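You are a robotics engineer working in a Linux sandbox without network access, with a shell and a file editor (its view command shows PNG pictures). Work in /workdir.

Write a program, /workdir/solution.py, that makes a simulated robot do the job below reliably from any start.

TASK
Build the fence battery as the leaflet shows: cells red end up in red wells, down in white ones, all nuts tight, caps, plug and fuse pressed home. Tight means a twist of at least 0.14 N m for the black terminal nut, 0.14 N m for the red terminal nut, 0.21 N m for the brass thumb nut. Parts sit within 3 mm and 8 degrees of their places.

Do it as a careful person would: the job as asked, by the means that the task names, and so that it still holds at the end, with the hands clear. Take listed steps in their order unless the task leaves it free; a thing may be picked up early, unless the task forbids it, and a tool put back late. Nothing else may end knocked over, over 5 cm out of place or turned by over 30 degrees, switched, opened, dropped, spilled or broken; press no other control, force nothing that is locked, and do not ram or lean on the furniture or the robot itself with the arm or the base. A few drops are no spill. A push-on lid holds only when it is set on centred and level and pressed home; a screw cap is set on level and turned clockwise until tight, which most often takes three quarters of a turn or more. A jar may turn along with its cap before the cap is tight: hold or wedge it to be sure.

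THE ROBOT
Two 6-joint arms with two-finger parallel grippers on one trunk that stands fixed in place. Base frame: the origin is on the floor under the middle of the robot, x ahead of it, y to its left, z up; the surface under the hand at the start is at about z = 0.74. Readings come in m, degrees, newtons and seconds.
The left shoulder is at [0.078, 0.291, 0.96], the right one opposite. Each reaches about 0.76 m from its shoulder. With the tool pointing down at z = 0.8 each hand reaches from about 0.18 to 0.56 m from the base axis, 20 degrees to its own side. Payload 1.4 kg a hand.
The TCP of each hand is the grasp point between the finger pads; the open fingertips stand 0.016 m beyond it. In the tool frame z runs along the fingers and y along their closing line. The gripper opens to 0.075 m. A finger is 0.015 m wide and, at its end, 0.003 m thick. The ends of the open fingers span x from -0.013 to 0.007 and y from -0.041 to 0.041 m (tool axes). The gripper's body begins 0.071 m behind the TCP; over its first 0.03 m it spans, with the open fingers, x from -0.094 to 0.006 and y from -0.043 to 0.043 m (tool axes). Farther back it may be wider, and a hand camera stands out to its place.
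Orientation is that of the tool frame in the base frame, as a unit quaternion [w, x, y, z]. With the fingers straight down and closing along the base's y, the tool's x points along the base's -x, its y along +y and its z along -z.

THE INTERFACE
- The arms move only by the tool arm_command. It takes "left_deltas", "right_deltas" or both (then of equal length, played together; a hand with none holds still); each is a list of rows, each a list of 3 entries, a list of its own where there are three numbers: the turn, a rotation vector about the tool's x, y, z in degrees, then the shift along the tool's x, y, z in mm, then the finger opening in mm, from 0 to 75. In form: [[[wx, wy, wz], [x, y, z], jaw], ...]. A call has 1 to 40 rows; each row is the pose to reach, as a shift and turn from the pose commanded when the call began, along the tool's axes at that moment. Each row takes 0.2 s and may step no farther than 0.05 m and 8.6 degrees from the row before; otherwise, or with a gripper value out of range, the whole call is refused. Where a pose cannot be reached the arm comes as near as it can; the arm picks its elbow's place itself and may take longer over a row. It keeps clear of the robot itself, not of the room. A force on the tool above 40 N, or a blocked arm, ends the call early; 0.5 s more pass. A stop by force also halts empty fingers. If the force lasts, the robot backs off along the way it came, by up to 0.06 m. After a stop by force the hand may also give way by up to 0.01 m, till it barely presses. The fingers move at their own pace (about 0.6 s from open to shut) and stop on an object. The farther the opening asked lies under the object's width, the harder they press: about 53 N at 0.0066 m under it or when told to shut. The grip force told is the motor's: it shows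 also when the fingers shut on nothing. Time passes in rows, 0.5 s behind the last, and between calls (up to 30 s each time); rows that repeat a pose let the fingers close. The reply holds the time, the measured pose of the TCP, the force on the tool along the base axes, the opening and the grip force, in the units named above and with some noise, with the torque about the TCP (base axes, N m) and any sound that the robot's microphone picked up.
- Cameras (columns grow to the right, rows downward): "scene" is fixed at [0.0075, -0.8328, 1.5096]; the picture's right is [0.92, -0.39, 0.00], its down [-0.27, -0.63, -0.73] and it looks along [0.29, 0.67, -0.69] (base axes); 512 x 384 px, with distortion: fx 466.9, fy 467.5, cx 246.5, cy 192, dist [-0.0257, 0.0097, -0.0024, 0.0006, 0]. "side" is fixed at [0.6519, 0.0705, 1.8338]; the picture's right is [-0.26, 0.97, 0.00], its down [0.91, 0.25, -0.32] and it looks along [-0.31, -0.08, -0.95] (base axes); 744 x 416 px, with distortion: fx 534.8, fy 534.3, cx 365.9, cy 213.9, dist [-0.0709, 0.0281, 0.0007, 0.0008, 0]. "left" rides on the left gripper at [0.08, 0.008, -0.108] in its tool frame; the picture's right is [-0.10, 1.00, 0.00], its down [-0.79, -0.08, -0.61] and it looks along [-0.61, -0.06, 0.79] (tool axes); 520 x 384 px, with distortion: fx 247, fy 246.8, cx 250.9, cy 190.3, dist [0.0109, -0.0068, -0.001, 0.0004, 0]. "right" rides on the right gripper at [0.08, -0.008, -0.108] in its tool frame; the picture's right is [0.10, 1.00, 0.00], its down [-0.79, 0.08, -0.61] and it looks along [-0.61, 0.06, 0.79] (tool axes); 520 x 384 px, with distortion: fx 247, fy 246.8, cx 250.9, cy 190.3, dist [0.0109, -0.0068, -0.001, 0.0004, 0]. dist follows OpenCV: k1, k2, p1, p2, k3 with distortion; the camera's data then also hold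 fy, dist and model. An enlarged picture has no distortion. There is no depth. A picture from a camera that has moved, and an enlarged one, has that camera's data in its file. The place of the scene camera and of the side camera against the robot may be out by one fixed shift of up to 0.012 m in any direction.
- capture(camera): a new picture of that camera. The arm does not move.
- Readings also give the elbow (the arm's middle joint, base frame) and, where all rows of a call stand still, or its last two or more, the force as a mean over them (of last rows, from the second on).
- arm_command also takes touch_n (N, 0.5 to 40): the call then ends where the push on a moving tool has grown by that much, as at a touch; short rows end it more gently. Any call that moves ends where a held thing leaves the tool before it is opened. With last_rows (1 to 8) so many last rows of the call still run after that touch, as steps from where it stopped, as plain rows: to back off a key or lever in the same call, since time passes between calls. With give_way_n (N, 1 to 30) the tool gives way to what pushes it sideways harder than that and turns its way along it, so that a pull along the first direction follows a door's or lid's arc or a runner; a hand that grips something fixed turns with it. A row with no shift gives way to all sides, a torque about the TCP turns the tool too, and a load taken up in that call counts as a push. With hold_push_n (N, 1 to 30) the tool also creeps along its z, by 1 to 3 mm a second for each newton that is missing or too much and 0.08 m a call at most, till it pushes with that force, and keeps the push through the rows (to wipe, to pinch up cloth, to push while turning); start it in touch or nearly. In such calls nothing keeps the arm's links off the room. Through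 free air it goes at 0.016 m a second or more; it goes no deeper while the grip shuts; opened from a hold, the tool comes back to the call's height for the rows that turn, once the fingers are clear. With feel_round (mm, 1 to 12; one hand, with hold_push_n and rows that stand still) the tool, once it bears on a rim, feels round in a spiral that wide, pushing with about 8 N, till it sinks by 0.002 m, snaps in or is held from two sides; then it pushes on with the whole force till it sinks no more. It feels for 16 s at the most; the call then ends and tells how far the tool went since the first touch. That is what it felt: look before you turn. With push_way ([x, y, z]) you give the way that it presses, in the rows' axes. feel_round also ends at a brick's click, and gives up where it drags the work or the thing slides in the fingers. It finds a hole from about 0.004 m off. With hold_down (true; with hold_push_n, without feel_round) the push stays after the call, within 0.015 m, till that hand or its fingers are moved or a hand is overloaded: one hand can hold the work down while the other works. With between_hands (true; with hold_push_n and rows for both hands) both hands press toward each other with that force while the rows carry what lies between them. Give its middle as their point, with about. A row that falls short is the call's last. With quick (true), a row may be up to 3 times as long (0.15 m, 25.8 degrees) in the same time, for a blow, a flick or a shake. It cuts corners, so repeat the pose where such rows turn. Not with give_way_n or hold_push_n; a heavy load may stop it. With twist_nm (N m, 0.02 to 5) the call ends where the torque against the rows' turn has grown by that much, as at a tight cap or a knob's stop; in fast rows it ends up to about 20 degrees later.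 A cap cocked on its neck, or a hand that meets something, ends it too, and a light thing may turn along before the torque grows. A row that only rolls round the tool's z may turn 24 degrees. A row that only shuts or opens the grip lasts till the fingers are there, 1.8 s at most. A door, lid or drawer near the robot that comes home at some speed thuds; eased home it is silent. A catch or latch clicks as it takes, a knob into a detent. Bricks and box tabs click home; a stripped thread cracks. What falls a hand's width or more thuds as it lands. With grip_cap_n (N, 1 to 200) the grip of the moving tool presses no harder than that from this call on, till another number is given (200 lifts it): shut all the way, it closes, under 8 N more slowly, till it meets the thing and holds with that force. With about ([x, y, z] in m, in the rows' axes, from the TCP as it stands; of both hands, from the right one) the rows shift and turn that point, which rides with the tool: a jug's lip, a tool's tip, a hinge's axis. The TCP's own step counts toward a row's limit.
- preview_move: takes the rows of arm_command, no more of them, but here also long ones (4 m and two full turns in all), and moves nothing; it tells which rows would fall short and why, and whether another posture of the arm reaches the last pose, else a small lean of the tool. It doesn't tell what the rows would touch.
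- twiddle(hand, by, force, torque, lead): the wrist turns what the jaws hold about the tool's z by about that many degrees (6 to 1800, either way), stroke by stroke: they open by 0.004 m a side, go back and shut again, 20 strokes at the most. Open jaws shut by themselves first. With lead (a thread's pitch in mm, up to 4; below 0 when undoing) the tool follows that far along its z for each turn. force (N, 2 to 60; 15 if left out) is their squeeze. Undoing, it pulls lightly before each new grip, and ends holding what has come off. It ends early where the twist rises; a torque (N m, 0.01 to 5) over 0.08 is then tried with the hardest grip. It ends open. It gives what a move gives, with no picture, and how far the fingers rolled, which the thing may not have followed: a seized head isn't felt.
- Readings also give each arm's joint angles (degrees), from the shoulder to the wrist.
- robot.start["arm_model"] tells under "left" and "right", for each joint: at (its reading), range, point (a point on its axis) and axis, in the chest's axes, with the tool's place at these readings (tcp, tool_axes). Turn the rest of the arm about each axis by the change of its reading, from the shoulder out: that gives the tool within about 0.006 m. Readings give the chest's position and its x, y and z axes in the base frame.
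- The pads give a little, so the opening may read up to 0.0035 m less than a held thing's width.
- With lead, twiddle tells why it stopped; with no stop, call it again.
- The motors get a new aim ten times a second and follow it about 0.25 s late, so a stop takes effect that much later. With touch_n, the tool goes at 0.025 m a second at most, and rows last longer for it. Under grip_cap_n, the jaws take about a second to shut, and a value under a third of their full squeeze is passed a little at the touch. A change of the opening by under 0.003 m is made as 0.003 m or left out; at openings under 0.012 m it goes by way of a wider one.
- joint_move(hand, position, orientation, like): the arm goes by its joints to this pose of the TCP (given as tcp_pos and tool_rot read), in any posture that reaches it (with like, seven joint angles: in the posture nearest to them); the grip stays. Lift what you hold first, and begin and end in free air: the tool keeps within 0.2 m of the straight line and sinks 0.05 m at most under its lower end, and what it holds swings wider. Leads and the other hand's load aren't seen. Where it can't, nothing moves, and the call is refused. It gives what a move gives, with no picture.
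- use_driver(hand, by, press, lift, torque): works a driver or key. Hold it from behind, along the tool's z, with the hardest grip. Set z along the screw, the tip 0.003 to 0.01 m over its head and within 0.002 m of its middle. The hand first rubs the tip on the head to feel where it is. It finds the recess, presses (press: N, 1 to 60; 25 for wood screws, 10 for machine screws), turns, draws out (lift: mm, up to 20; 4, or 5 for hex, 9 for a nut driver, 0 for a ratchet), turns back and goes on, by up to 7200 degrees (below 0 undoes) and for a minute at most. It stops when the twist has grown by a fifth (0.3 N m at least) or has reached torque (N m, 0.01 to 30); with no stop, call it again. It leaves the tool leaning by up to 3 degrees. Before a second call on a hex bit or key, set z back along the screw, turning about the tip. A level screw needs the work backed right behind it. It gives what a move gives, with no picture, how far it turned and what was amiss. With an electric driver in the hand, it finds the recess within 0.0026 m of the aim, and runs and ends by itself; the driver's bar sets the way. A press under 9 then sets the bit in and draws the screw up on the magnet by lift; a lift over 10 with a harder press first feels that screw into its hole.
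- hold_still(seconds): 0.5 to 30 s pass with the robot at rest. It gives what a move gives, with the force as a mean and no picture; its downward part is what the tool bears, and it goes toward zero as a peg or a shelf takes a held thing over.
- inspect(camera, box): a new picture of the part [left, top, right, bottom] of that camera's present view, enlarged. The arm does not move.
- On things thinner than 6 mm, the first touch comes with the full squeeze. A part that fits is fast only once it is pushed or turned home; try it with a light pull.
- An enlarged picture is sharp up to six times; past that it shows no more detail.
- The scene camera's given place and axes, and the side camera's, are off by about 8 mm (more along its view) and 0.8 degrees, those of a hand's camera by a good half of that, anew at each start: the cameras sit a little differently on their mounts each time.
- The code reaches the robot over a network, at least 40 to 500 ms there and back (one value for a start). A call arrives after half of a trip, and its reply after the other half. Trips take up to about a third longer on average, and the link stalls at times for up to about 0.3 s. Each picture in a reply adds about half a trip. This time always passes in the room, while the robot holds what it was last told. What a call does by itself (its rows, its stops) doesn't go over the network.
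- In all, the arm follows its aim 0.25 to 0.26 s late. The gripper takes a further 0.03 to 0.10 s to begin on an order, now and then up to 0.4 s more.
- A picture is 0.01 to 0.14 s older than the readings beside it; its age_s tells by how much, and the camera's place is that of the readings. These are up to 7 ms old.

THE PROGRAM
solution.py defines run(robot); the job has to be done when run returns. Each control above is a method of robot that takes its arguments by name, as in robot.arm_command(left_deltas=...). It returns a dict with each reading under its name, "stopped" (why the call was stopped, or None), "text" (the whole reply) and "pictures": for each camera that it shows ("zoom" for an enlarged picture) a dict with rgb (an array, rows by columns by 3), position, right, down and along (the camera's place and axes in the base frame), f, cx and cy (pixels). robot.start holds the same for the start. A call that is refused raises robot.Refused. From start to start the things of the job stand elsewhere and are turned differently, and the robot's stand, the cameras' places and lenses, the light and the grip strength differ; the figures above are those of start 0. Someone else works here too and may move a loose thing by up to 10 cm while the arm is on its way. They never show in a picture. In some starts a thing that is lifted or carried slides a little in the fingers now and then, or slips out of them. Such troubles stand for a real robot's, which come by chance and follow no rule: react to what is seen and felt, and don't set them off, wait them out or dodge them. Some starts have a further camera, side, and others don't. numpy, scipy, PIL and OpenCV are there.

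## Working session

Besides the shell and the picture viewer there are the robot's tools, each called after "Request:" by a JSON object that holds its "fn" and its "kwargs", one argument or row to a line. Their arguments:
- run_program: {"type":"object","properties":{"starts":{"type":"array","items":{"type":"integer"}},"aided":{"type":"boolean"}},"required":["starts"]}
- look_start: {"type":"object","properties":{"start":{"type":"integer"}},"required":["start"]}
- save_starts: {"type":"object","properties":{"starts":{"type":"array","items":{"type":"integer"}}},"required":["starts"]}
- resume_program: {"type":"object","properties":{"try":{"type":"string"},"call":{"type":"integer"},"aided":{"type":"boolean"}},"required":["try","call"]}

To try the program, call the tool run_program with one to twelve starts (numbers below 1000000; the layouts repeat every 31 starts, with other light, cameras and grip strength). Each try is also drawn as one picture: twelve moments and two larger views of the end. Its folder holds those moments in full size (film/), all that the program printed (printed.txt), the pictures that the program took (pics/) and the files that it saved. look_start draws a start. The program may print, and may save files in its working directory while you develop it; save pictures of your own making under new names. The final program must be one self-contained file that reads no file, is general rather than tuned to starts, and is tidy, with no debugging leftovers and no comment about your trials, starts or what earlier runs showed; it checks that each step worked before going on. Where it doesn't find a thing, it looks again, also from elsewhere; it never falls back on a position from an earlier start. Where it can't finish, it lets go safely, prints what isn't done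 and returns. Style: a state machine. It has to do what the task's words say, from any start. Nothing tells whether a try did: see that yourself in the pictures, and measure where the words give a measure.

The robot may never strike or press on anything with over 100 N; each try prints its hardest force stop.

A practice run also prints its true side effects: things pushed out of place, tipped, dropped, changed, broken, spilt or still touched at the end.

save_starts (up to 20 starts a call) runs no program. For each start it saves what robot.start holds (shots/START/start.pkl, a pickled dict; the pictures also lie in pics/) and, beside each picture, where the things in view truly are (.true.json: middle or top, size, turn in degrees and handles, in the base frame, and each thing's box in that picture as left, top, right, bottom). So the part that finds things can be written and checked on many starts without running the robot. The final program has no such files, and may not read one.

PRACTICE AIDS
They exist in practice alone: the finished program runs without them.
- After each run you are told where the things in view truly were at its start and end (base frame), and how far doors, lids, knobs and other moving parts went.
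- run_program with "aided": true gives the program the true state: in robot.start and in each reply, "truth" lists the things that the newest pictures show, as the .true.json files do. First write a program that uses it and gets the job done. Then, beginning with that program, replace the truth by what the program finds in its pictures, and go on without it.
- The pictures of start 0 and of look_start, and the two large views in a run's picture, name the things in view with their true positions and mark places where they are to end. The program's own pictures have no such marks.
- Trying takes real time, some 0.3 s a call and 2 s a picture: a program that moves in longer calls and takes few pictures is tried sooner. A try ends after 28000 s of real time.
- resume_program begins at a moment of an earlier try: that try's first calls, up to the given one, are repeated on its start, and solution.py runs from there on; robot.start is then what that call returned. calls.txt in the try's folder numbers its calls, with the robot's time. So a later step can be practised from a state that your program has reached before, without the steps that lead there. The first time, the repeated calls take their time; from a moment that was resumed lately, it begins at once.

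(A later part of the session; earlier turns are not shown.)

```bash
cd /workdir && cat src/g_bench.py src/h_plan.py
```

```text
# ---------------------------------------------------------------- the bench

class Bench:
    """What is known of the table, and the arms that work on it."""

    def __init__(self, robot):
        self.left, self.right = Arm(robot, 'left'), Arm(robot, 'right')
        self.holder, self.leaflet, self.trays, self.parts, self.doubted = None, [], [], [], []
        self.holder_lost, self.taken = False, []

    def scene(self, *but):
        """All that is known to stand on the table, as (pose, shape)."""
        fixed = [] if self.holder is None else [(self.holder, HOLDER)]
        return [TABLE] + fixed + self.leaflet + self.trays + [(p.pose, p.kind.shape) for p in self.parts if p not in but and p.pose is not None]

    def relief(self, arm, *but):
        return Relief(self.scene(*but) + [(arm.calibration.base(), STAND)])

    # -- moving about

    def travel(self, arm, goal, jaw=None, rest=2):
        """Go to a pose in free air, over whatever stands in the way."""
        jaw = arm.jaw if jaw is None else jaw
        relief, start = self.relief(arm), arm.tool_at(arm.goal)
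        skin = hand_points(arm.opening if arm.load else max(jaw, arm.opening))
        if arm.load:
            skin = np.vstack([skin, apply(arm.load.in_hand, arm.load.kind.skin)])
        routes = []
        for height in min(start[2, 3], goal[2, 3]) + np.array([0, .02, .04, .06, .085, .11, .14, .17, .2]):
            over = [raised(pose, max(0, height - pose[2, 3])) for pose in (start, goal)]
            up, down = arm.line(start, over[0], .025), arm.line(over[1], goal, .025)
            across = arm.steps(up[-1], [arm.solve(over[1])[0]])
            angles = np.array(arm.steps(up[-1], across, .008, 2 * DEG))
            poses = arm.tool_at(angles)
            ends = np.minimum(*(norm(gap(poses, pose) * [1, 1, 1, .1, .1, .1], axis=1) for pose in (start, goal)))
            points = apply(raised(poses, -np.minimum(ends * .6, .028)), skin)
            short = (np.minimum(ends * .4, .012) - 2 * MM - np.minimum(relief.room(points), arm.chain.clearance(angles))).max()
            routes.append((max(short, 0), len(routes), [up, across, down]))
            if short <= 0:
                break
        path, last = [], arm.goal
        for leg in min(routes)[2]:
            if np.abs(leg[-1] - last).max() > 1e-3:
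                path, last = path + path[-1:] + leg, leg[-1]
        if not arm.follow(path or [last], jaw, rest):
            raise Trouble(f'the {arm.side} arm was stopped on its way')

    def park(self, arm):
        spot = frame([.22, arm.sign * .44, .97], pointing(arm.sign * 25 * DEG, 10 * DEG))
        if norm(apply(arm.calibration.base(), spot[:3, 3]) - arm.tool()[:3, 3]) > .03:
            self.travel(arm, arm.calibration.base() @ spot, rest=0)

    def check_fingers(self, arm):
        for y, tilt in ((.14, 5), (.05, 15), (.22, 0)):
            self.travel(arm, frame([.3, arm.sign * y - .08, .96], pointing(0, tilt * DEG)))
            if arm.find_fingers():
                return
        raise Trouble(f'the {arm.side} fingers did not show clearly in their camera')

    def other(self, arm):
        return self.left if arm is self.right else self.right

    def take_turn(self, arm):
        """Have the other arm make room."""
        self.park(self.other(arm))

    # -- looking

    def in_sight(self, arm, tools, points):
        """For each tool pose, whether all the points show above the fingers and, where they can, beyond the shelf."""
        camera = tools @ arm.mount
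        uv, tips = arm.pixels(camera, points), arm.pixels(arm.mount, np.array([[.007, 0, .02]]))[0]
        eye, spots = (apply(inv(arm.calibration.base()), p) for p in (camera[..., None, :3, 3], points))
        passing = spots + (eye - spots) * (SHELF_EDGE[2] - spots[:, 2:]) / (eye[..., 2:] - spots[:, 2:])
        hidden = (passing[..., 0] < SHELF_EDGE[0]) & (spots[:, 0] > SHELF_EDGE[0] + .03)
        return ((uv > 2) & (uv < [CAMERA_SIZE[0] - 2, tips[1]])).all((-1, -2)) & ~hidden.any(-1)

    def vantage(self, arm, points, far=.24, heading=0., slant=20 * DEG, lowest=.9):
        """A tool pose from which the camera sees the points: best that far off, along that heading and slant."""
        target, relief = points.mean(0), self.relief(arm)
        grid = np.meshgrid(np.arange(-90, 91, 30) * DEG, np.arange(0, 51, 10) * DEG, np.array([10, 18, 26]) * DEG, far * np.array([1, 1.2, 1.45, 1.8]))
        turned, tilt, off, distance = (g.ravel() for g in grid)
        tilt = tilt - 10 * DEG
        rot = pointing(arm.bearing(target) + turned, tilt)
        sight = np.c_[-np.sin(off), 0 * off, np.cos(off)] * distance[:, None] + arm.mount[:3, 3]
        tools = frame(target - (rot @ sight[..., None])[..., 0], rot)
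        cost = (np.abs(turned - heading) + 2 * np.abs(tilt + off - slant) + 1.5 * (distance / far - 1)
                + 5 * ~self.in_sight(arm, tools, points) + 50 * (arm.spare(tools) < 2 * DEG) + 50 * (tools[:, 2, 3] < lowest))
        skin = hand_points(75)
        for k in np.argsort(cost):
            if cost[k] < 50 and relief.room(apply(raised(tools[k], -.015), skin)) > .01:
                return tools[k]
        return None

    def learn_from(self, arm, view, fit):
        """Tell the arm's calibration where this fit of the holder puts its camera."""
        pose = self.holder @ inv(fit.pose) @ view.pose
        lever = np.eye(6)
        lever[:3, 3:] = -skew(pose[:3, 3] - self.holder[:3, 3])
        lever = lever @ np.kron(np.eye(2), self.holder[:3, :3])
        arm.calibration.learn(view.q, view.way, pose, lever @ inv(fit.info + np.eye(6)) @ lever.T)

    def find_holder(self):
        arm = self.right
        for pos, yaw, tilt in (((.32, -.12, .98), 0, 18), ((.28, -.2, .97), 0, 3), ((.42, -.08, .98), 0, 25),
                               ((.32, -.02, .97), 0, 12), ((.34, -.3, .98), 0, 20)):
            self.travel(arm, frame(pos, pointing(yaw * DEG, tilt * DEG)))
            view = arm.look()
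            fit = spot_holder(view)
            if fit:
                tcp = frame(arm.tool()[:3, 3])
                upright = tcp @ frame(rot=turn(np.cross(fit.pose[:3, 2], UP))) @ inv(tcp) @ fit.pose
                self.holder = level([*upright[:2, 3], TABLE_Z], yaw_of(upright))
                self.learn_from(arm, view, fit)
                return
        raise Trouble('the cell holder was not found')

    def find_holder_again(self):
        """Look for the holder, with all that is fitted to it, after it has been moved."""
        fitted = [(inv(self.holder) @ p.pose, p.kind.shape) for p in self.parts if p.fitted]
        for arm, heading in product((self.right, self.left), np.array([0, 45, -45]) * DEG):
            self.take_turn(arm)
            if self.go_to_see(arm, apply(self.holder, circle(.17, 4) - [.04, 0, 0]), .38, heading, lowest=.99):
                fit = spot_holder(arm.look(), fitted)
                if fit:
                    self.shift_holder(level([*fit.pose[:2, 3], TABLE_Z], yaw_of(fit.pose)))
                    self.holder_lost = False
                    return
        raise Trouble('the cell holder was not found again')

    def gaze(self, arm, target, heading, tilt, roll, far):
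        """A tool pose from which the camera sees the target clear of the fingers; None if there is none."""
        rot = pointing(arm.bearing(target) + heading * DEG, tilt * DEG) @ about(0, roll * DEG)
        pos = target - rot @ (unit(np.array([-.33, 0, .94])) * far + arm.mount[:3, 3])
        pos[2] = max(pos[2], .925)
        return frame(pos, rot) if arm.spare(frame(pos, rot)) > 0 and pos[0] > .22 else None

    def calibrate(self, arm):
        """Learn the arm's errors from views of the holder; returns these views."""
        target, views = apply(self.holder, [-.01, 0, .03]), []
        for heading, tilt, roll, far in ((0, 20, 0, .33), (35, 30, -6, .3), (60, 8, 6, .27), (20, 0, -6, .26), (0, 36, 6, .28),
                                         (-25, 5, 6, .3), (-60, 10, -6, .27), (-40, 30, 0, .3), (0, 12, 0, .23)):
            goals = (self.gaze(arm, target, heading, tilt + more, roll, far + more * .002) for more in range(0, 40, 6))
            goal = next((g for g in goals if g is not None), None)
            if goal is None:
                continue
            self.travel(arm, goal)
            view = arm.look(apply(self.holder, HOLDER.corners * 1.15) if arm.calibration.seen else None)
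            fit = Fit([view], self.holder, HOLDER, [], [.01] * 3 + [.03] * 3, .013) if arm.calibration.seen else None
            if not fit or fit.score < .62:
                fit = spot_holder(view)
            if fit:
                self.learn_from(arm, view, fit)
                view.pose = self.holder @ inv(fit.pose) @ view.pose
                views.append(view)
        if len(arm.calibration.seen) < 4:
            raise Trouble(f'the {arm.side} camera saw too little of the holder')
        return views

    def see_holder(self, arm, near):
        """The holder's pose as this arm sees it round a point; what is known of its place follows suit."""
        corners = apply(self.holder, HOLDER.corners)
        view, others = arm.look(corners[norm((corners - near)[:, :2], axis=1) < .1], 3), self.scene()[2:]
        spread = [.002, .002, .001, .004, .004, .01]
        fit = Fit([view], self.holder, HOLDER, others, spread, 4 * MM, 2 * MM)
        if fit.score < .5:
            guess = search([view], self.holder, HOLDER, others, [.016, .016, 0, 6 * DEG], 2 * MM, 5 * MM)[0]
            fit = plainest(iter([fit, Fit([view], guess, HOLDER, others, spread, 4 * MM, 2 * MM)]))
        if fit.score < .3:
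            self.holder_lost = True
            raise Trouble('the cell holder is not where it was seen')
        local = apply(inv(fit.pose), near)
        self.shift_holder(level([*near[:2], TABLE_Z], yaw_of(fit.pose)) @ frame([*-local[:2], 0]))
        return fit.pose

    def shift_holder(self, pose):
        for part in self.parts:
            if part.fitted:
                part.pose = pose @ inv(self.holder) @ part.pose
        self.holder = pose

    def find_leaflet(self, views):
        """Where the leaflet stands behind the holder; if it does not show, the room there is kept free."""
        pose, score = search(views, self.holder @ frame([.24, 0, 0]), LEAFLET, self.scene(), [.1, .08, 0, 16 * DEG], 6 * MM, 8 * MM)
        self.leaflet = [(pose if score > .3 else self.holder @ frame([.17, 0, 0]), LEAFLET)]

    def find_tray(self, arm):
        """Find the tray on this arm's side of the holder; returns close views of it and of the table round it."""
        shape, guess, views = LEFT_TRAY if arm is self.left else RIGHT_TRAY, self.holder @ frame([.03, arm.sign * .3, 0]), []
        for heading in np.array([0, 45, -45]) * DEG:
            if self.go_to_see(arm, apply(guess, circle(.16, 4)), .38, heading, lowest=.98):
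                views.append(arm.look())
                pose, score = search(views, guess, shape, self.scene(), [.11, .07, 0, 14 * DEG], 6 * MM, 10 * MM)
                if score > .35:
                    tiles = self.survey(arm, self.patches(pose))
                    pose = search(tiles, pose, shape, self.scene(), [.012, .012, 0, 2 * DEG], 2 * MM, 10 * MM)[0]
                    fit = Fit(tiles, pose, shape, self.scene(), [.004, .004, 1e-5, 1e-5, 1e-5, .02], 8 * MM, 5 * MM)
                    self.trays.append((fit.pose, shape))
                    return tiles
        raise Trouble(f'the {arm.side} tray was not found')

    def go_to_see(self, arm, points, *how, **more):
        pose = self.vantage(arm, points, *how, **more)
        if pose is not None:
            self.travel(arm, pose)
        return pose is not None

    @staticmethod
    def patches(tray):
        """Spots that cover a tray and the table round it."""
        return apply(tray, [(x, y * (-1) ** i, .015) for i, x in enumerate((.16, .04, -.08, -.2)) for y in (-.14, 0, .14)])

    def survey(self, arm, spots, heading=0.):
        """Pictures of the patches of table round these spots."""
        views = []
        for spot in spots:
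            patch = spot + circle(.11, 8)
            eye = (arm.tool() @ arm.mount)[:3, 3]
            if not views or not self.in_sight(arm, arm.tool(), patch) or unit(eye - spot)[2] < .78:
                self.go_to_see(arm, patch, .33, heading, lowest=.93)
            views.append(arm.look(patch))
        return views

    # -- parts

    def locate(self, views, kinds, least=.45):
        """Find in these views the parts of these kinds whose places are not known."""
        for kind in kinds:
            missing = [p for p in self.parts if p.kind is kind and p.pose is None and p.in_hand is None]
            known, sightings = [thing for thing in self.scene()[1:] if thing[1] not in (LEFT_TRAY, RIGHT_TRAY)], []
            for rests in (kind.standing, kind.fallen) if missing else ():
                found = [(score, view, pose) for view in views for score, pose in candidates(view, kind, rests, self.trays, known, len(missing) + 1)
                         if self.may_lie(view, kind, pose)]
                found = sorted(found, key=lambda f: -f[0])[:5 * len(missing) + 3]
                sightings += [Sighting(view, kind, pose, self.scene()) for _, view, pose in found]
                best = agreed(sightings, known, [at for k, at in self.doubted if k is kind])
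                if len(best) >= len(missing) and best[len(missing) - 1].score > .6:
                    break
            for part, seen in zip(missing, best if missing else ()):
                part.pose = seen.pose if seen.score > least else None

    def may_lie(self, view, kind, pose):
        """Whether this is a free place on a tray or on the table."""
        middle = apply(pose, kind.shape.middle)
        ring = view.pixels(middle * [1, 1, 0] + TABLE_Z * UP + circle(kind.shape.radius + .012, 24))
        green = LOOKS['table'](*view.sample(view.smooth, ring[None])[0].T).mean()
        taken = any(norm(apply(p.pose, p.kind.shape.middle) - middle) < .016 for p in self.parts if p.pose is not None)
        return not taken and heights(self.scene(*self.parts), middle[None])[0] < TRAY_Z + .015 and (on_tray(self.trays, middle) or green > .25)

    def lose(self, part):
        part.last_seen, part.pose = apply(part.pose, part.kind.shape.middle), None
        self.doubted.append((part.kind, part.last_seen))

    def look_in_seat(self, part, step):
        """See whether a part that was lost near its seat has come to rest there."""
        seat, shape = self.holder @ step.seat, part.kind.shape
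        arm = self.left if step.seat[1, 3] > 0 else self.right
        if part.last_seen is None or norm((part.last_seen - seat[:3, 3])[:2]) > .06:
            return
        self.take_turn(arm)
        points = np.vstack([shape.around(raised(seat, height), 6 * MM) for height in (0, step.mouth)])
        if self.go_to_see(arm, points, slant=30 * DEG, lowest=.92):
            seat, view = self.see_holder(arm, seat[:3, 3]) @ step.seat, arm.look(points)
            seen = max((Sighting(view, part.kind, raised(seat, height), self.scene(), seated=True)
                        for height in np.arange(0, step.mouth + 4 * MM, 8 * MM)), key=lambda s: s.score)
            part.pose = seen.pose if seen.score > .45 else None

    def look_for(self, part):
        """Search for a lost part: round the place where it was last, then everywhere, from changing sides."""
        near = self.trays[part.kind in LEFT_KINDS][0][:3, 3] if part.last_seen is None else part.last_seen
        first = self.left if apply(inv(self.holder), near)[1] > 0 else self.right
        close = near * [1, 1, 0] + TRAY_Z * UP + np.vstack([[0, 0, 0], circle(.11, 6)])
        middle = apply(self.holder, [(x, y, .01) for x, y in ((-.14, -.07), (-.14, .07), (.15, .07), (.15, -.07))])
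        rounds = [(first, close, 0)]
        for heading in np.array([0, 60, -60]) * DEG:
            for arm in first, self.other(first):
                tray = next(pose for pose, shape in self.trays if (shape is LEFT_TRAY) == (arm is self.left))
                rounds.append((arm, np.vstack([self.patches(tray), middle]), heading))
        for arm, spots, heading in rounds:
            self.take_turn(arm)
            self.locate(self.survey(arm, spots, heading), [part.kind], .3 if heading else .45)
            if part.pose is not None:
                return
        raise Trouble(f'a {part.kind.name} was not found')

    def free_spots(self, part):
        """Places on the trays at which a part can be set down."""
        grid = [(x, y, .009) for x in np.arange(-.135, .14, .03) for y in np.arange(-.105, .11, .03)]
        spots = np.vstack([apply(pose, grid) for pose, _ in self.trays])
        reach = max(.022, part.kind.shape.radius * .7)
        ground = spots[:, None] + 2 * MM * UP + np.vstack([circle(reach * k, 16) for k in (.1, .55, 1)])
        tried = [any(norm(spot - other) < .04 for other in self.taken) for spot in spots]
        return spots[(Relief(self.scene(part)).room(ground) >= .008) & ~np.array(tried)]

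# ---------------------------------------------------------------- choosing grips

HEADINGS = np.arange(36) * 10 * DEG
TILTS = np.arange(0, 46, 5) * DEG


def grip_pose(heading, tilt, height):
    """The tool's pose in the frame of a part when the pads meet its axis at that height."""
    rot = pointing(heading, tilt)
    return frame(np.multiply.outer(height, UP) - rot @ [2 * MM, 0, .012], rot)


def grips_for(kind, pose):
    """The ways to hold a part that rests at this pose, the width held and what speaks against each.

    The grips in one row differ only by a turn about the part's axis."""
    if lean_of(pose) > 45 * DEG:
        tilt, side = (g.reshape(-1, 1) for g in np.meshgrid(np.arange(-40, 46, 5) * DEG, [1, -1]))
        grips = grip_pose((1 - side) * np.pi / 2, tilt + side * np.pi / 2, kind.waist + 0 * tilt)
        return grips, np.ravel(kind.widths)[0] + 0 * tilt, .5 * np.abs(tilt)
    hold, tilt, heading = (g.reshape(-1, len(HEADINGS)) for g in np.meshgrid(kind.holds, TILTS, HEADINGS, indexing='ij'))
    grips = grip_pose(heading, tilt, hold + .004 * np.cos(tilt) + .005 * np.sin(tilt))
    quarter = np.arange(len(HEADINGS)) % 18
    widths = kind.widths if np.isscalar(kind.widths) else np.select([quarter == 0, quarter == 9], kind.widths, 0)
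    return grips, widths + 0 * tilt, 70 * np.abs(hold - kind.holds[0]) + .9 * np.abs(tilt - 10 * DEG) ** 1.5 + 6 * np.maximum(0, tilt - 25 * DEG)


def pose_costs(arm, relief, tools, widths, gaps, lift):
    """What speaks against each tool pose (infinite: impossible), and the opening that suits it best."""
    spare = np.minimum(arm.spare(tools), arm.spare(raised(tools, lift)))
    cost, jaw, widths = np.full(spare.shape, np.inf), np.zeros(spare.shape), widths + np.zeros(spare.shape)
    penalty = [[-MM, 0, 1.5 * MM, 3 * MM, 5 * MM, 8 * MM, 12 * MM], [1e3, 7, 3, 1.3, .5, .15, 0]]
    for width in np.unique(widths[(widths > 0) & (spare > 0)]):
        able = (spare > 0) & (widths == width)
        shut = relief.room(apply(tools[able], hand_points(width)))
        options = np.array([np.interp(np.minimum(shut, relief.room(apply(tools[able], hand_points(min(75, width + 2 * g))))), *penalty)
                            + np.interp(g, [3, 5, 7, 10], [2, .7, .25, 0]) for g in gaps])
        cost[able] = np.where(options.min(0) < 100, options.min(0), np.inf) + 1.5 * np.maximum(0, 1 - spare[able] / (20 * DEG)) ** 2
        jaw[able] = np.minimum(75, width + 2 * np.array(gaps)[options.argmin(0)])
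    aside = wrap(np.arctan2(-tools[..., 0, 1], tools[..., 1, 1]) - arm.bearing(tools[..., :3, 3]))
    for pose in arm.shunned:
        unlike = norm(tools[..., :3, :3] - pose[:3, :3], axis=(-1, -2)) ** 2 + norm(tools[..., :3, 3] - pose[:3, 3], axis=-1) ** 2 / .015
        cost += 1.5 * np.exp(-2 * unlike)
    return cost + .15 * aside ** 2, jaw


class Pickup:
    """The best ways for an arm to pick up a part that rests at a pose."""

    def __init__(self, arm, relief, kind, pose):
        grips, widths, extra = grips_for(kind, pose)
        cost, jaw = pose_costs(arm, relief, pose @ grips, widths, (5, 7, 10), .025)
        cost += extra
        if not kind.sides:
            cost[cost > cost.min(1, keepdims=True)] = np.inf
        best = np.unravel_index(np.argsort(cost, None)[:min(150, np.isfinite(cost).sum())], cost.shape)
        self.arm, self.relief, self.kind = arm, relief, kind
        self.grips, self.widths, self.costs, self.jaws = grips[best], widths[best], cost[best], jaw[best]


class Move:
    """The best way to bring a part from a pickup to one of several poses, each with its extra cost."""

    def __init__(self, pickup, targets, lift, extra=0.):
        self.arm, self.pickup, self.cost, self.final = pickup.arm, pickup, np.inf, False
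        if not len(pickup.grips):
            return
        cost, jaw = pose_costs(self.arm, pickup.relief, targets @ pickup.grips[:, None], pickup.widths[:, None], (3, 5, 7), lift)
        total = cost + extra + pickup.costs[:, None]
        i, k = np.unravel_index(total.argmin(), total.shape)
        self.cost, self.target, self.release_to = total[i, k], targets[k], jaw[i, k]
        self.grip, self.width, self.open_to = pickup.grips[i], pickup.widths[i], pickup.jaws[i]


class Turning:
    """The best way for an arm to turn a nut down to its seat: a grip, and the angle it can sweep clockwise from there."""

    def __init__(self, arm, relief, kind, seat):
        grips, _, extra = grips_for(kind, seat)
        cost = pose_costs(arm, relief, seat @ grips, kind.widths, (7,), .025)[0] + .5 * extra
        worst = np.maximum.accumulate([np.roll(cost, k, 1) for k in range(20)])[3:]
        total = worst + 6 / HEADINGS[3:20, None, None]
        n, *best = np.unravel_index(total.argmin(), total.shape)
        self.arm, self.cost, self.sweep, self.target = arm, total.min(), HEADINGS[3 + n], seat
        self.grip, self.width, self.open_to = grips[tuple(best)], kind.widths, kind.widths + 14


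def ways_round(kind, pose):
    """The poses in which a part takes the same place."""
    return pose @ level([0, 0, 0], np.arange(kind.sides) * 2 * np.pi / kind.sides if kind.sides else HEADINGS)


def cheapest(moves):
    return min(moves, key=lambda move: move.cost)


def to_seat(bench, pickup, step, resting=None):
    """The best move to a seat; a part that is already resting in its mouth keeps its way round."""
    targets = ways_round(step.kind, bench.holder @ step.seat)
    move = Move(pickup, targets, step.mouth + .025, 0. if resting is None else 5 * np.abs(wrap(yaw_of(targets) - yaw_of(resting))))
    move.final = True
    return move


def plan_fitting(bench, part, step, entered):
    """The next move that brings a part to its seat: straight there, or to a free spot for the other arm."""
    kind, reliefs = part.kind, {arm: bench.relief(arm, part) for arm in (bench.left, bench.right)}
    pickups = [Pickup(arm, relief, kind, part.pose) for arm, relief in reliefs.items()]
    moves = [to_seat(bench, pickup, step, part.pose if entered else None) for pickup in pickups]
    fallen = lean_of(part.pose) > 45 * DEG
    if fallen and kind is not FUSE:
        moves = []
    if moves and cheapest(moves).cost < (100 if entered or kind is FUSE and not fallen else 3.5):
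        return cheapest(moves)
    spots = bench.free_spots(part)
    bases = np.array([apply(arm.calibration.base(), arm.chain.points[0]) for arm in reliefs])
    reaches = norm(spots[:, None, :2] - bases[:, :2], axis=2)
    for pickup, own in zip(pickups, reaches.T):
        if not len(pickup.grips):
            continue
        order = np.abs(own - .36) + .3 * norm(spots - part.pose[:3, 3], axis=1) if fallen else reaches.max(1)
        for spot in spread_out(spots[np.argsort(order)], 3):
            if fallen:
                move = Move(pickup, *righted(kind, spot, pickup.arm))
            else:
                move = Move(pickup, level(spot, HEADINGS[::3] if kind.sides else HEADINGS), .02, 1.5)
                if np.isfinite(move.cost):
                    other = bench.other(pickup.arm)
                    move.cost += to_seat(bench, Pickup(other, reliefs[other], kind, move.target), step).cost
            moves.append(move)
    if not moves or cheapest(moves).cost == np.inf:
        bench.lose(part)
        raise Trouble(f'no arm can take the {kind.name} where it lies')
    return cheapest(moves)


def plan_onward(bench, part, step, move, origin):
    """The next move of a held part: to the seat of the step if one is given, else to a free spot, else back to its origin."""
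    pickup = copy(move.pickup)
    pickup.relief, pickup.grips = bench.relief(move.arm), inv(part.in_hand)[None]
    pickup.widths, pickup.jaws, pickup.costs = np.array([[move.width], [move.open_to], [0]])
    fitting = to_seat(bench, pickup, step) if step else None
    if fitting and fitting.cost < np.inf:
        return fitting
    spots = bench.free_spots(part)
    spots = spread_out(spots[np.argsort(norm(spots - move.arm.tool()[:3, 3], axis=1))], 8)
    targets = np.concatenate([origin[None]] + [level(spot, HEADINGS[::3]) for spot in spots])
    aside = Move(pickup, targets, .02, 5. * (np.arange(len(targets)) == 0))
    if aside.cost == np.inf:
        aside.target, aside.release_to = origin, move.open_to
    return aside


def plan_turning(bench, part, step):
    best = cheapest([Turning(arm, bench.relief(arm, part), part.kind, bench.holder @ step.seat) for arm in (bench.left, bench.right)])
    if best.cost == np.inf:
        raise Trouble(f'no arm can turn the {part.kind.name}')
    return best


def righted(kind, spot, arm):
    """Where a fallen part may go: on its foot, if need be leaning a little, or else to lie more handily."""
    most = np.arctan2(kind.shape.solids[0].size.min(), kind.height / 2) * .55
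    poses, extra = [], []
    for lean in np.array([-1, -.5, 0, .5, 1]) * min(most, 20 * DEG) if kind is not FUSE else ():
        poses += list(level(spot + UP * kind.shape.solids[0].size.max() * abs(np.sin(lean)), HEADINGS[::2]) @ frame(rot=about(1, lean)))
        extra += [1.5 * abs(lean) / most] * len(HEADINGS[::2])
    for side in (90, -90):
        poses.append(level(spot, arm.bearing(spot) + side * DEG) @ kind.fallen[0])
        extra.append(9.)
    return np.array(poses), .02, np.array(extra)


def spread_out(spots, count):
    chosen = []
    for spot in spots:
        if len(chosen) < count and all(norm(spot - other) > .04 for other in chosen):
            chosen.append(spot)
    return chosen
```

```bash
cd /workdir && cat src/i_work.py src/j_job.py
```

```text
# ---------------------------------------------------------------- handling one part

class Step:
    """One step of the leaflet: a kind of part and its seat on the holder, in mm.

    mouth: the height at which its foot has to find a way in; sink: how far it then goes in at least;
    push: the force that takes it home; twist: the torque that makes it tight."""

    def __init__(self, kind, at, z, mouth, sink=2.5, push=0., twist=0.):
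        self.kind, self.seat, self.mouth = kind, frame(np.r_[at, z] * MM), (mouth - z) * MM
        self.sink, self.push, self.twist = sink * MM, push, twist

    def entered(self, miss):
        """Whether a part that lies so far from the seat is in the mouth."""
        return miss[2] < self.mouth - self.sink and norm(miss[:2]) < 4 * MM and norm(miss[3:5]) < 20 * DEG

    def home(self, miss):
        return norm(miss[:2]) < 3 * MM and miss[2] < 2.2 * MM and norm(miss[3:5 + bool(self.kind.sides)]) < 7 * DEG


STEPS = [*(Step(CELL_UP, at, 16, 34) for at, colour in WELLS if colour == 'red'),
         *(Step(CELL_DOWN, at, 16, 34) for at, colour in WELLS if colour == 'white'),
         *(Step(PLATE, at, 86, 131) for at in POSTS),
         *(Step(THUMB_NUT, at, 102, 131, twist=.21) for at in POSTS),
         Step(GUARD, (26, 0), 116, 131),
         *(Step(CAP, at, 120, 131, push=32) for at in POSTS),
         Step(RED_NUT, TERMINALS['red'], 55.5, 68, twist=.14), Step(BLACK_NUT, TERMINALS['black'], 55.5, 68, twist=.14),
         Step(FUSE, FUSE_SLOT, 51, 63, sink=1, push=32), Step(PLUG, SOCKET, 49.8, 62.2, push=32)]


class Carry:
    """One part on its way, in one hand."""

    def __init__(self, bench, part, step, move):
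        self.bench, self.part, self.kind, self.step, self.arm, self.origin = bench, part, part.kind, step, move.arm, part.pose
        self.take_on(move)

    def take_on(self, move):
        self.move, self.target, self.seat = move, move.target, inv(self.bench.holder) @ move.target

    # -- picking up

    def reach_over(self, pose):
        """How far the fingertips come below the top of the part when they hold it at this pose."""
        return apply(pose, self.kind.shape.corners)[:, 2].max() - apply(pose @ self.move.grip, FINGERTIP)[2]

    def sight(self, reach):
        """Look at the resting part again; returns how far it lies from where it was thought to be."""
        part, aside = self.part, gap(self.part.pose, self.target)[:3] * [1, 1, 0]
        seated = norm(aside) < 4 * MM and lean_of(part.pose) < 20 * DEG
        guess = moved(part.pose, aside) if seated else grounded(self.bench.trays, self.kind, part.pose)
        view = self.arm.look(self.kind.shape.around(guess, reach + 3 * MM))
        seen = Sighting(view, self.kind, guess, self.bench.scene(part), reach, seated)
        if seen.score < .2:
            self.bench.lose(part)
            raise Trouble(f'the {self.kind.name} is not where it was seen')
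        change, part.pose = gap(part.pose, seen.pose), seen.pose
        return norm(change * [1, 1, .5, .04, .04, .04])

    def approach(self):
        """Bring the open hand over the part; True if it lies as the move was planned for."""
        pose = self.part.pose
        self.bench.take_turn(self.arm)
        self.bench.travel(self.arm, raised(pose @ self.move.grip, self.reach_over(pose) + .018), self.move.open_to)
        return self.sight(10 * MM) < 7 * MM

    def glide(self, goal, step=4 * MM, push=0.):
        self.arm.shake(self.arm.line(self.arm.tool_at(self.arm.goal), goal, step), push=push)

    def straddle(self):
        """Lower the open fingers round the part."""
        arm, part, grip = self.arm, self.part, self.move.grip
        arm.settle(raised(part.pose @ grip, self.reach_over(part.pose) + 6 * MM), 1.2 * MM, 2)
        self.glide(part.pose @ grip)
        self.sight(5 * MM)
        if norm(gap(part.pose @ grip, arm.tool())[:3] * [1, .7, .7]) > 2 * MM and arm.settle(part.pose @ grip, 1.2 * MM, 2) > 4 * MM:
            raise Trouble(f'the fingers did not get round the {self.kind.name}')

    def shut(self, force=200):
        """Close the fingers on the part, which squares it up between the pads."""
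        arm, part, planned = self.arm, self.part, inv(self.move.grip)
        arm.set_jaw(0, grip_cap_n=force)
        if not arm.gripping(self.move.width):
            arm.set_jaw(self.move.open_to)
            self.bench.lose(part)
            raise Trouble(f'the fingers did not close on the {self.kind.name} as they should')
        part.in_hand = moved(planned, gap(planned, inv(arm.tool()) @ part.pose) * [1, 0, 1, 0, 1, 0])
        self.origin, part.pose, arm.load = part.pose, None, part

    def lift(self):
        """Raise the part, unless it is fast."""
        start = self.arm.tool()
        self.glide(raised(start, .03), 6 * MM)
        if gap(start, self.arm.tool())[2] < .012:
            self.glide(start, 6 * MM)
            self.let_go(self.move.open_to)
            raise Trouble(f'the {self.kind.name} does not come away')

    def held(self):
        """The pose of the part in the hand."""
        if not self.arm.gripping(self.move.width):
            raise Trouble(f'the {self.kind.name} left the fingers')
        return self.arm.tool() @ self.part.in_hand

    def measure(self):
        """See how the part sits in the hand, where it can slide and swing between the pads."""
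        shape, others = self.kind.shape, self.bench.scene()
        view = self.arm.look(shape.around(self.held(), 8 * MM))
        view.riders = view.riders[:1]
        near, closing = view.tool @ self.part.in_hand, view.tool[:3, 1]
        far = search([view], near, shape, others, [.011, .011, 0, .2], 1.2 * MM, 2 * MM, view.tool[:3, [2, 0, 1]])[0]
        spread = [2 * MM, MM, 2 * MM, .012, .03, .04 if self.kind.sides else 1e-5]
        axes = np.c_[np.cross(closing, near[:3, 2]), closing, near[:3, 2]]
        fit = plainest(Fit([view], guess, shape, others, spread, 2 * MM, 1.2 * MM, axes) for guess in (near, far))
        if fit.score > .3:
            self.part.in_hand = inv(view.tool) @ fit.pose

    # -- putting down

    def tool_for(self, pose):
        return pose @ inv(self.part.in_hand)

    def bring(self, height):
        """Carry the part to this height over its target."""
        self.bench.travel(self.arm, self.tool_for(raised(self.target, height)))
        self.held()

    def set_down(self):
        """Put the part on a free spot."""
        self.bring(.03)
        self.measure()
        self.arm.settle(self.tool_for(raised(self.target, .016)), 2 * MM, 2)
        self.glide(self.tool_for(raised(self.target, -2 * MM)), 3 * MM, 1.)
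        if gap(self.target, self.held())[2] > 5 * MM:
            self.bench.taken.append(self.target[:3, 3])
            raise Trouble(f'something is in the way of setting the {self.kind.name} down')
        self.let_go(self.move.release_to)
        self.withdraw()

    def let_go(self, jaw):
        arm, part = self.arm, self.part
        part.pose, part.in_hand, arm.load = arm.tool() @ part.in_hand, None, None
        arm.follow([arm.q])
        arm.set_jaw(jaw)

    def withdraw(self):
        self.glide(raised(self.arm.tool(), self.reach_over(self.part.pose) + .012), 6 * MM)

    def back_off(self):
        """Get the hand clear after a trouble; True if it still holds the part."""
        arm = self.arm
        arm.set_jaw(arm.jaw)
        if arm.load and arm.opening > 3:
            self.move.width = arm.opening + arm.PAD_GIVE
            self.lift()
            return True
        if arm.load:
            self.let_go(arm.opening)
            self.bench.lose(self.part)
        self.glide(raised(arm.tool(), .025), 6 * MM)
        return False

    def go_on(self, fit):
        """Choose anew where to take the held part: to its seat if it is to be fitted, else aside."""
        self.take_on(plan_onward(self.bench, self.part, self.step if fit else None, self.move, self.origin))

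    # -- fitting

    def see_seat(self):
        self.target = self.bench.see_holder(self.arm, self.target[:3, 3]) @ self.seat

    def aim(self):
        """Measure the seat and the held part; returns how far the part lies from its seat."""
        self.held()
        self.see_seat()
        self.measure()
        return gap(self.target, self.held())

    def enter(self):
        """Feel the part into the mouth over its seat."""
        arm = self.arm
        for offset in np.vstack([np.zeros((2, 3)), circle(2.2 * MM, 5), circle(4 * MM, 7)]) + self.step.mouth * UP:
            arm.settle(self.tool_for(moved(self.target, offset + 9 * MM * UP)), 3 * MM, 2, point=self.part.in_hand[:3, 3])
            self.aim()
            mouth = moved(self.target, offset)
            arm.trim(mouth)
            arm.land(mouth)
            arm.shake([arm.solve(self.tool_for(raised(mouth, -3 * MM)))[0]] * 4, push=np.array([.5, 1, 1.5, 1.5]))
            if self.step.entered(self.aim()):
                return
        raise Trouble(f'the {self.kind.name} did not go into its place')

    def swing(self, tool, angles):
        """Motor angles that turn the tool from this pose about the axis of the seat."""
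        axis = frame(self.target[:3, 3])
        return list(self.arm.solve(axis @ level([0, 0, 0], angles) @ inv(axis) @ tool)[0])

    def slide(self, wiggle=0.):
        """Let the part slide down as far as it goes, turning it to and fro by that angle."""
        seated = self.tool_for(self.target)
        turns = np.repeat([0, .5, 1, .5, 0, -.5, -1, -.5, 0] if wiggle else [0], 2) * wiggle
        self.arm.shake(self.arm.line(self.arm.tool(), seated, 3 * MM) + self.swing(seated, turns), push=2.5)

    def press(self, force):
        """Push the part straight down with this force, and ease off again."""
        arm = self.arm
        arm.goal = arm.solve(self.tool_for(self.target))[0]
        arm.send(arm.steps(arm.aim, [arm.rest_aim(arm.goal, f) for f in np.interp(range(18), [0, 9, 12, 17], [3, force, force, 1])]))

    def is_fast(self):
        """Try the part with a light pull."""
        arm, start = self.arm, self.held()
        arm.shake([arm.q] * 2, push=-3.)
        rise = gap(start, self.held())[2]
        arm.shake([arm.goal] * 2)
        return rise < 3 * MM

    def resting(self):
        """Measure the seat and the part that rests on it; returns how far the part lies from its seat."""
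        self.see_seat()
        self.sight(4 * MM)
        return gap(self.target, self.part.pose)


class Screwing(Carry):
    """A nut on its stud, turned stroke by stroke."""

    FRICTION = .12

    def __init__(self, bench, part, step):
        super().__init__(bench, part, step, plan_turning(bench, part, step))
        self.twist, self.squeeze, self.heights, self.drift = step.twist, 48, [], np.zeros(3)
        part.pose = raised(self.target, gap(self.target, part.pose)[2])

    def line_up(self):
        """With the open fingers round the nut, get ready for a stroke; notes the nut's height over its seat."""
        self.heights.append(self.resting()[2])
        self.part.pose = raised(self.target, self.heights[-1])
        miss = gap(self.part.pose @ self.move.grip, self.arm.tool())[:3]
        self.drift = np.clip(self.drift + .5 * miss, -3 * MM, 3 * MM)
        if norm(miss) > 3 * MM:
            self.arm.settle(self.part.pose @ self.move.grip, 2.5 * MM, 2)

    def turn(self, sweep, pace, **options):
        """Grip the nut and turn it clockwise; returns the angle, and the torque that it bears at the end."""
        arm = self.arm
        self.shut(self.squeeze)
        start = arm.tool()
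        arm.follow(self.swing(start, -np.linspace(0, sweep, 1 + round(sweep / pace))[1:]), push=2., quick=True, **options)
        twist = np.inf if arm.reply['stopped'] else arm.reply[arm.side + '_ft_torque'][2] - self.FRICTION
        return (yaw_of(start) - yaw_of(arm.tool()) + .5) % (2 * np.pi) - .5, twist

    def go_back(self, angle, nut):
        self.part.pose, self.part.in_hand, self.arm.load = nut, None, None
        path = self.swing(nut @ self.move.grip, np.linspace(-angle, 0, 2 + int(abs(angle) / (12 * DEG))))
        path[-1] = self.arm.solve(moved(nut @ self.move.grip, -self.drift))[0]
        self.arm.shake(path[:1] * 3 + path, self.move.open_to)

    def stroke(self):
        """One sweep and back; True if the nut has begun to bear."""
        nut = self.part.pose
        angle, twist = self.turn(self.move.sweep, (12 if self.heights[-1] > 2 * MM else 7) * DEG, twist_nm=1.3 * self.twist)
        self.go_back(angle, nut)
        return twist > self.twist

    def tighten(self):
        """A short sweep, in which the pads slip before the thread can strip; True if the nut bore more than it must."""
        nut = self.part.pose
        angle, twist = self.turn(28 * DEG, 2 * DEG)
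        self.let_go(self.move.open_to)
        self.go_back(angle, nut)
        self.squeeze += 3
        return 1.25 * self.twist < twist < np.inf

    def stalled(self):
        return len(self.heights) > 8 and self.heights[-1] > self.heights[-9] - .7 * MM

    def back_off(self):
        if self.arm.load:
            self.let_go(self.move.open_to)
        return super().back_off()

# ---------------------------------------------------------------- the job

class Job:
    """The state machine: each state is a method that returns the next state."""

    PATIENCE = 10

    def __init__(self, robot):
        self.bench, self.todo, self.troubles = Bench(robot), list(STEPS), 0
        self.bench.parts = [Part(step.kind) for step in STEPS]
        self.refused, self.carry, self.part, self.state = robot.Refused, None, None, self.prepare

    def run(self):
        while self.state:
            try:
                self.state = self.state()
            except (Trouble, self.refused) as trouble:
                self.state = self.troubled(trouble)

    def troubled(self, trouble):
        print('Trouble:', trouble)
        self.troubles += 1
        if self.carry:
            self.carry.arm.shunned.append(self.carry.arm.tool())
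        return self.recover if self.troubles < self.PATIENCE else self.give_up

    def entered(self):
        """Whether the part rests in the mouth over its seat."""
        return self.todo[0].entered(gap(self.bench.holder @ self.todo[0].seat, level(self.part.pose[:3, 3]))) and lean_of(self.part.pose) < 20 * DEG

    def prepare(self):
        """Learn how the cameras sit, and find the holder."""
        bench = self.bench
        for arm in bench.left, bench.right:
            bench.take_turn(arm)
            bench.check_fingers(arm)
            arm.set_jaw(75, 1)
        bench.find_holder()
        return self.survey

    def survey(self):
        """Calibrate the next arm on the holder, and find its tray and the parts there."""
        bench = self.bench
        arm, kinds = (bench.left, LEFT_KINDS) if bench.trays else (bench.right, RIGHT_KINDS)
        bench.take_turn(arm)
        views = bench.calibrate(arm)
        if not bench.leaflet:
            bench.find_leaflet(views)
        tiles = bench.find_tray(arm)
        bench.locate(tiles, kinds, .6)
        bench.locate(tiles + views, kinds)
        return self.choose

    def choose(self):
        bench, self.carry = self.bench, None
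        if len(bench.trays) < 2:
            return self.prepare if bench.holder is None else self.survey
        if not self.todo:
            return self.finish
        step = self.todo[0]
        if self.part is None:
            seat = (bench.holder @ step.seat)[:3, 3]
            loose = [p for p in bench.parts if p.kind is step.kind and not p.fitted]
            self.part = min(loose, key=lambda p: np.inf if p.pose is None else norm(p.pose[:3, 3] - seat))
        if self.part.pose is None:
            return self.search
        return self.screw if step.twist and self.entered() else self.approach

    def search(self):
        self.bench.look_in_seat(self.part, self.todo[0])
        if self.part.pose is None:
            self.bench.look_for(self.part)
        return self.choose

    def approach(self):
        step = self.todo[0]
        self.carry = Carry(self.bench, self.part, step, plan_fitting(self.bench, self.part, step, self.entered()))
        return self.grasp if self.carry.approach() else self.choose

    def grasp(self):
        carry = self.carry
        carry.straddle()
        entered = self.entered()
        carry.shut()
        if entered and carry.move.final:
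            return self.seat
        carry.lift()
        carry.measure()
        return self.insert if carry.move.final else self.set_down

    def set_down(self):
        self.carry.set_down()
        return self.choose

    def insert(self):
        self.carry.bring(self.todo[0].mouth + .022)
        self.carry.aim()
        self.carry.enter()
        return self.seat

    def seat(self):
        carry, step = self.carry, self.todo[0]
        for attempt in range(5):
            carry.slide(attempt * 1.5 * DEG)
            if step.twist or step.push or carry.aim()[2] < 2 * MM:
                return self.press if step.push else self.release
        raise Trouble(f'the {step.kind.name} did not go home')

    def press(self):
        carry, step = self.carry, self.todo[0]
        for attempt in range(1, 4):
            if not step.entered(carry.aim()):
                break
            carry.press(step.push + attempt)
            if carry.aim()[2] < 2 * MM and carry.is_fast():
                return self.release
            carry.slide(attempt * 2 * DEG)
        raise Trouble(f'the {step.kind.name} could not be pressed home')

    def release(self):
        self.carry.let_go(self.carry.move.release_to)
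        self.carry.withdraw()
        return self.screw if self.todo[0].twist else self.check

    def screw(self):
        self.carry = Screwing(self.bench, self.part, self.todo[0])
        self.carry.approach()
        self.carry.straddle()
        return self.run_down

    def run_down(self):
        self.carry.line_up()
        if self.carry.stalled():
            raise Trouble(f'the {self.part.kind.name} does not go down its thread')
        return self.tighten if self.carry.stroke() else self.run_down

    def tighten(self):
        self.carry.line_up()
        if not self.carry.tighten():
            return self.run_down
        self.carry.withdraw()
        return self.check

    def check(self):
        if not self.todo[0].home(self.carry.resting()):
            raise Trouble(f'the {self.part.kind.name} does not sit in its place')
        self.part.pose, self.part.fitted = self.bench.holder @ self.carry.seat, True
        self.todo.pop(0)
        self.part, self.troubles, self.bench.left.shunned, self.bench.right.shunned = None, 0, [], []
        return self.choose

    def recover(self):
        """Get the hand clear, and go on from what is known. A fuse cannot stand, so it is not put aside."""
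        bench, carry = self.bench, self.carry
        bench.left.adrift = bench.right.adrift = True
        if not (carry and carry.back_off()):
            self.carry = None
        if bench.holder_lost:
            bench.find_holder_again()
        if not self.carry:
            return self.choose
        carry.go_on(self.troubles % 3 or carry.kind is FUSE)
        return self.insert if carry.move.final else self.set_down

    def give_up(self):
        """Let go as gently as can be, and tell what is left."""
        if self.carry:
            with suppress(Trouble, self.refused):
                if self.carry.back_off():
                    self.carry.go_on(False)
                    self.carry.set_down()
            with suppress(self.refused):
                self.carry.arm.set_jaw(self.carry.move.open_to)
        print('Not done:', '; '.join(step.kind.name for step in self.todo))
        return self.finish

    def finish(self):
        for arm in self.bench.left, self.bench.right:
            with suppress(Trouble, self.refused):
                self.bench.park(arm)
        return None


def run(robot):
    Job(robot).run()
```

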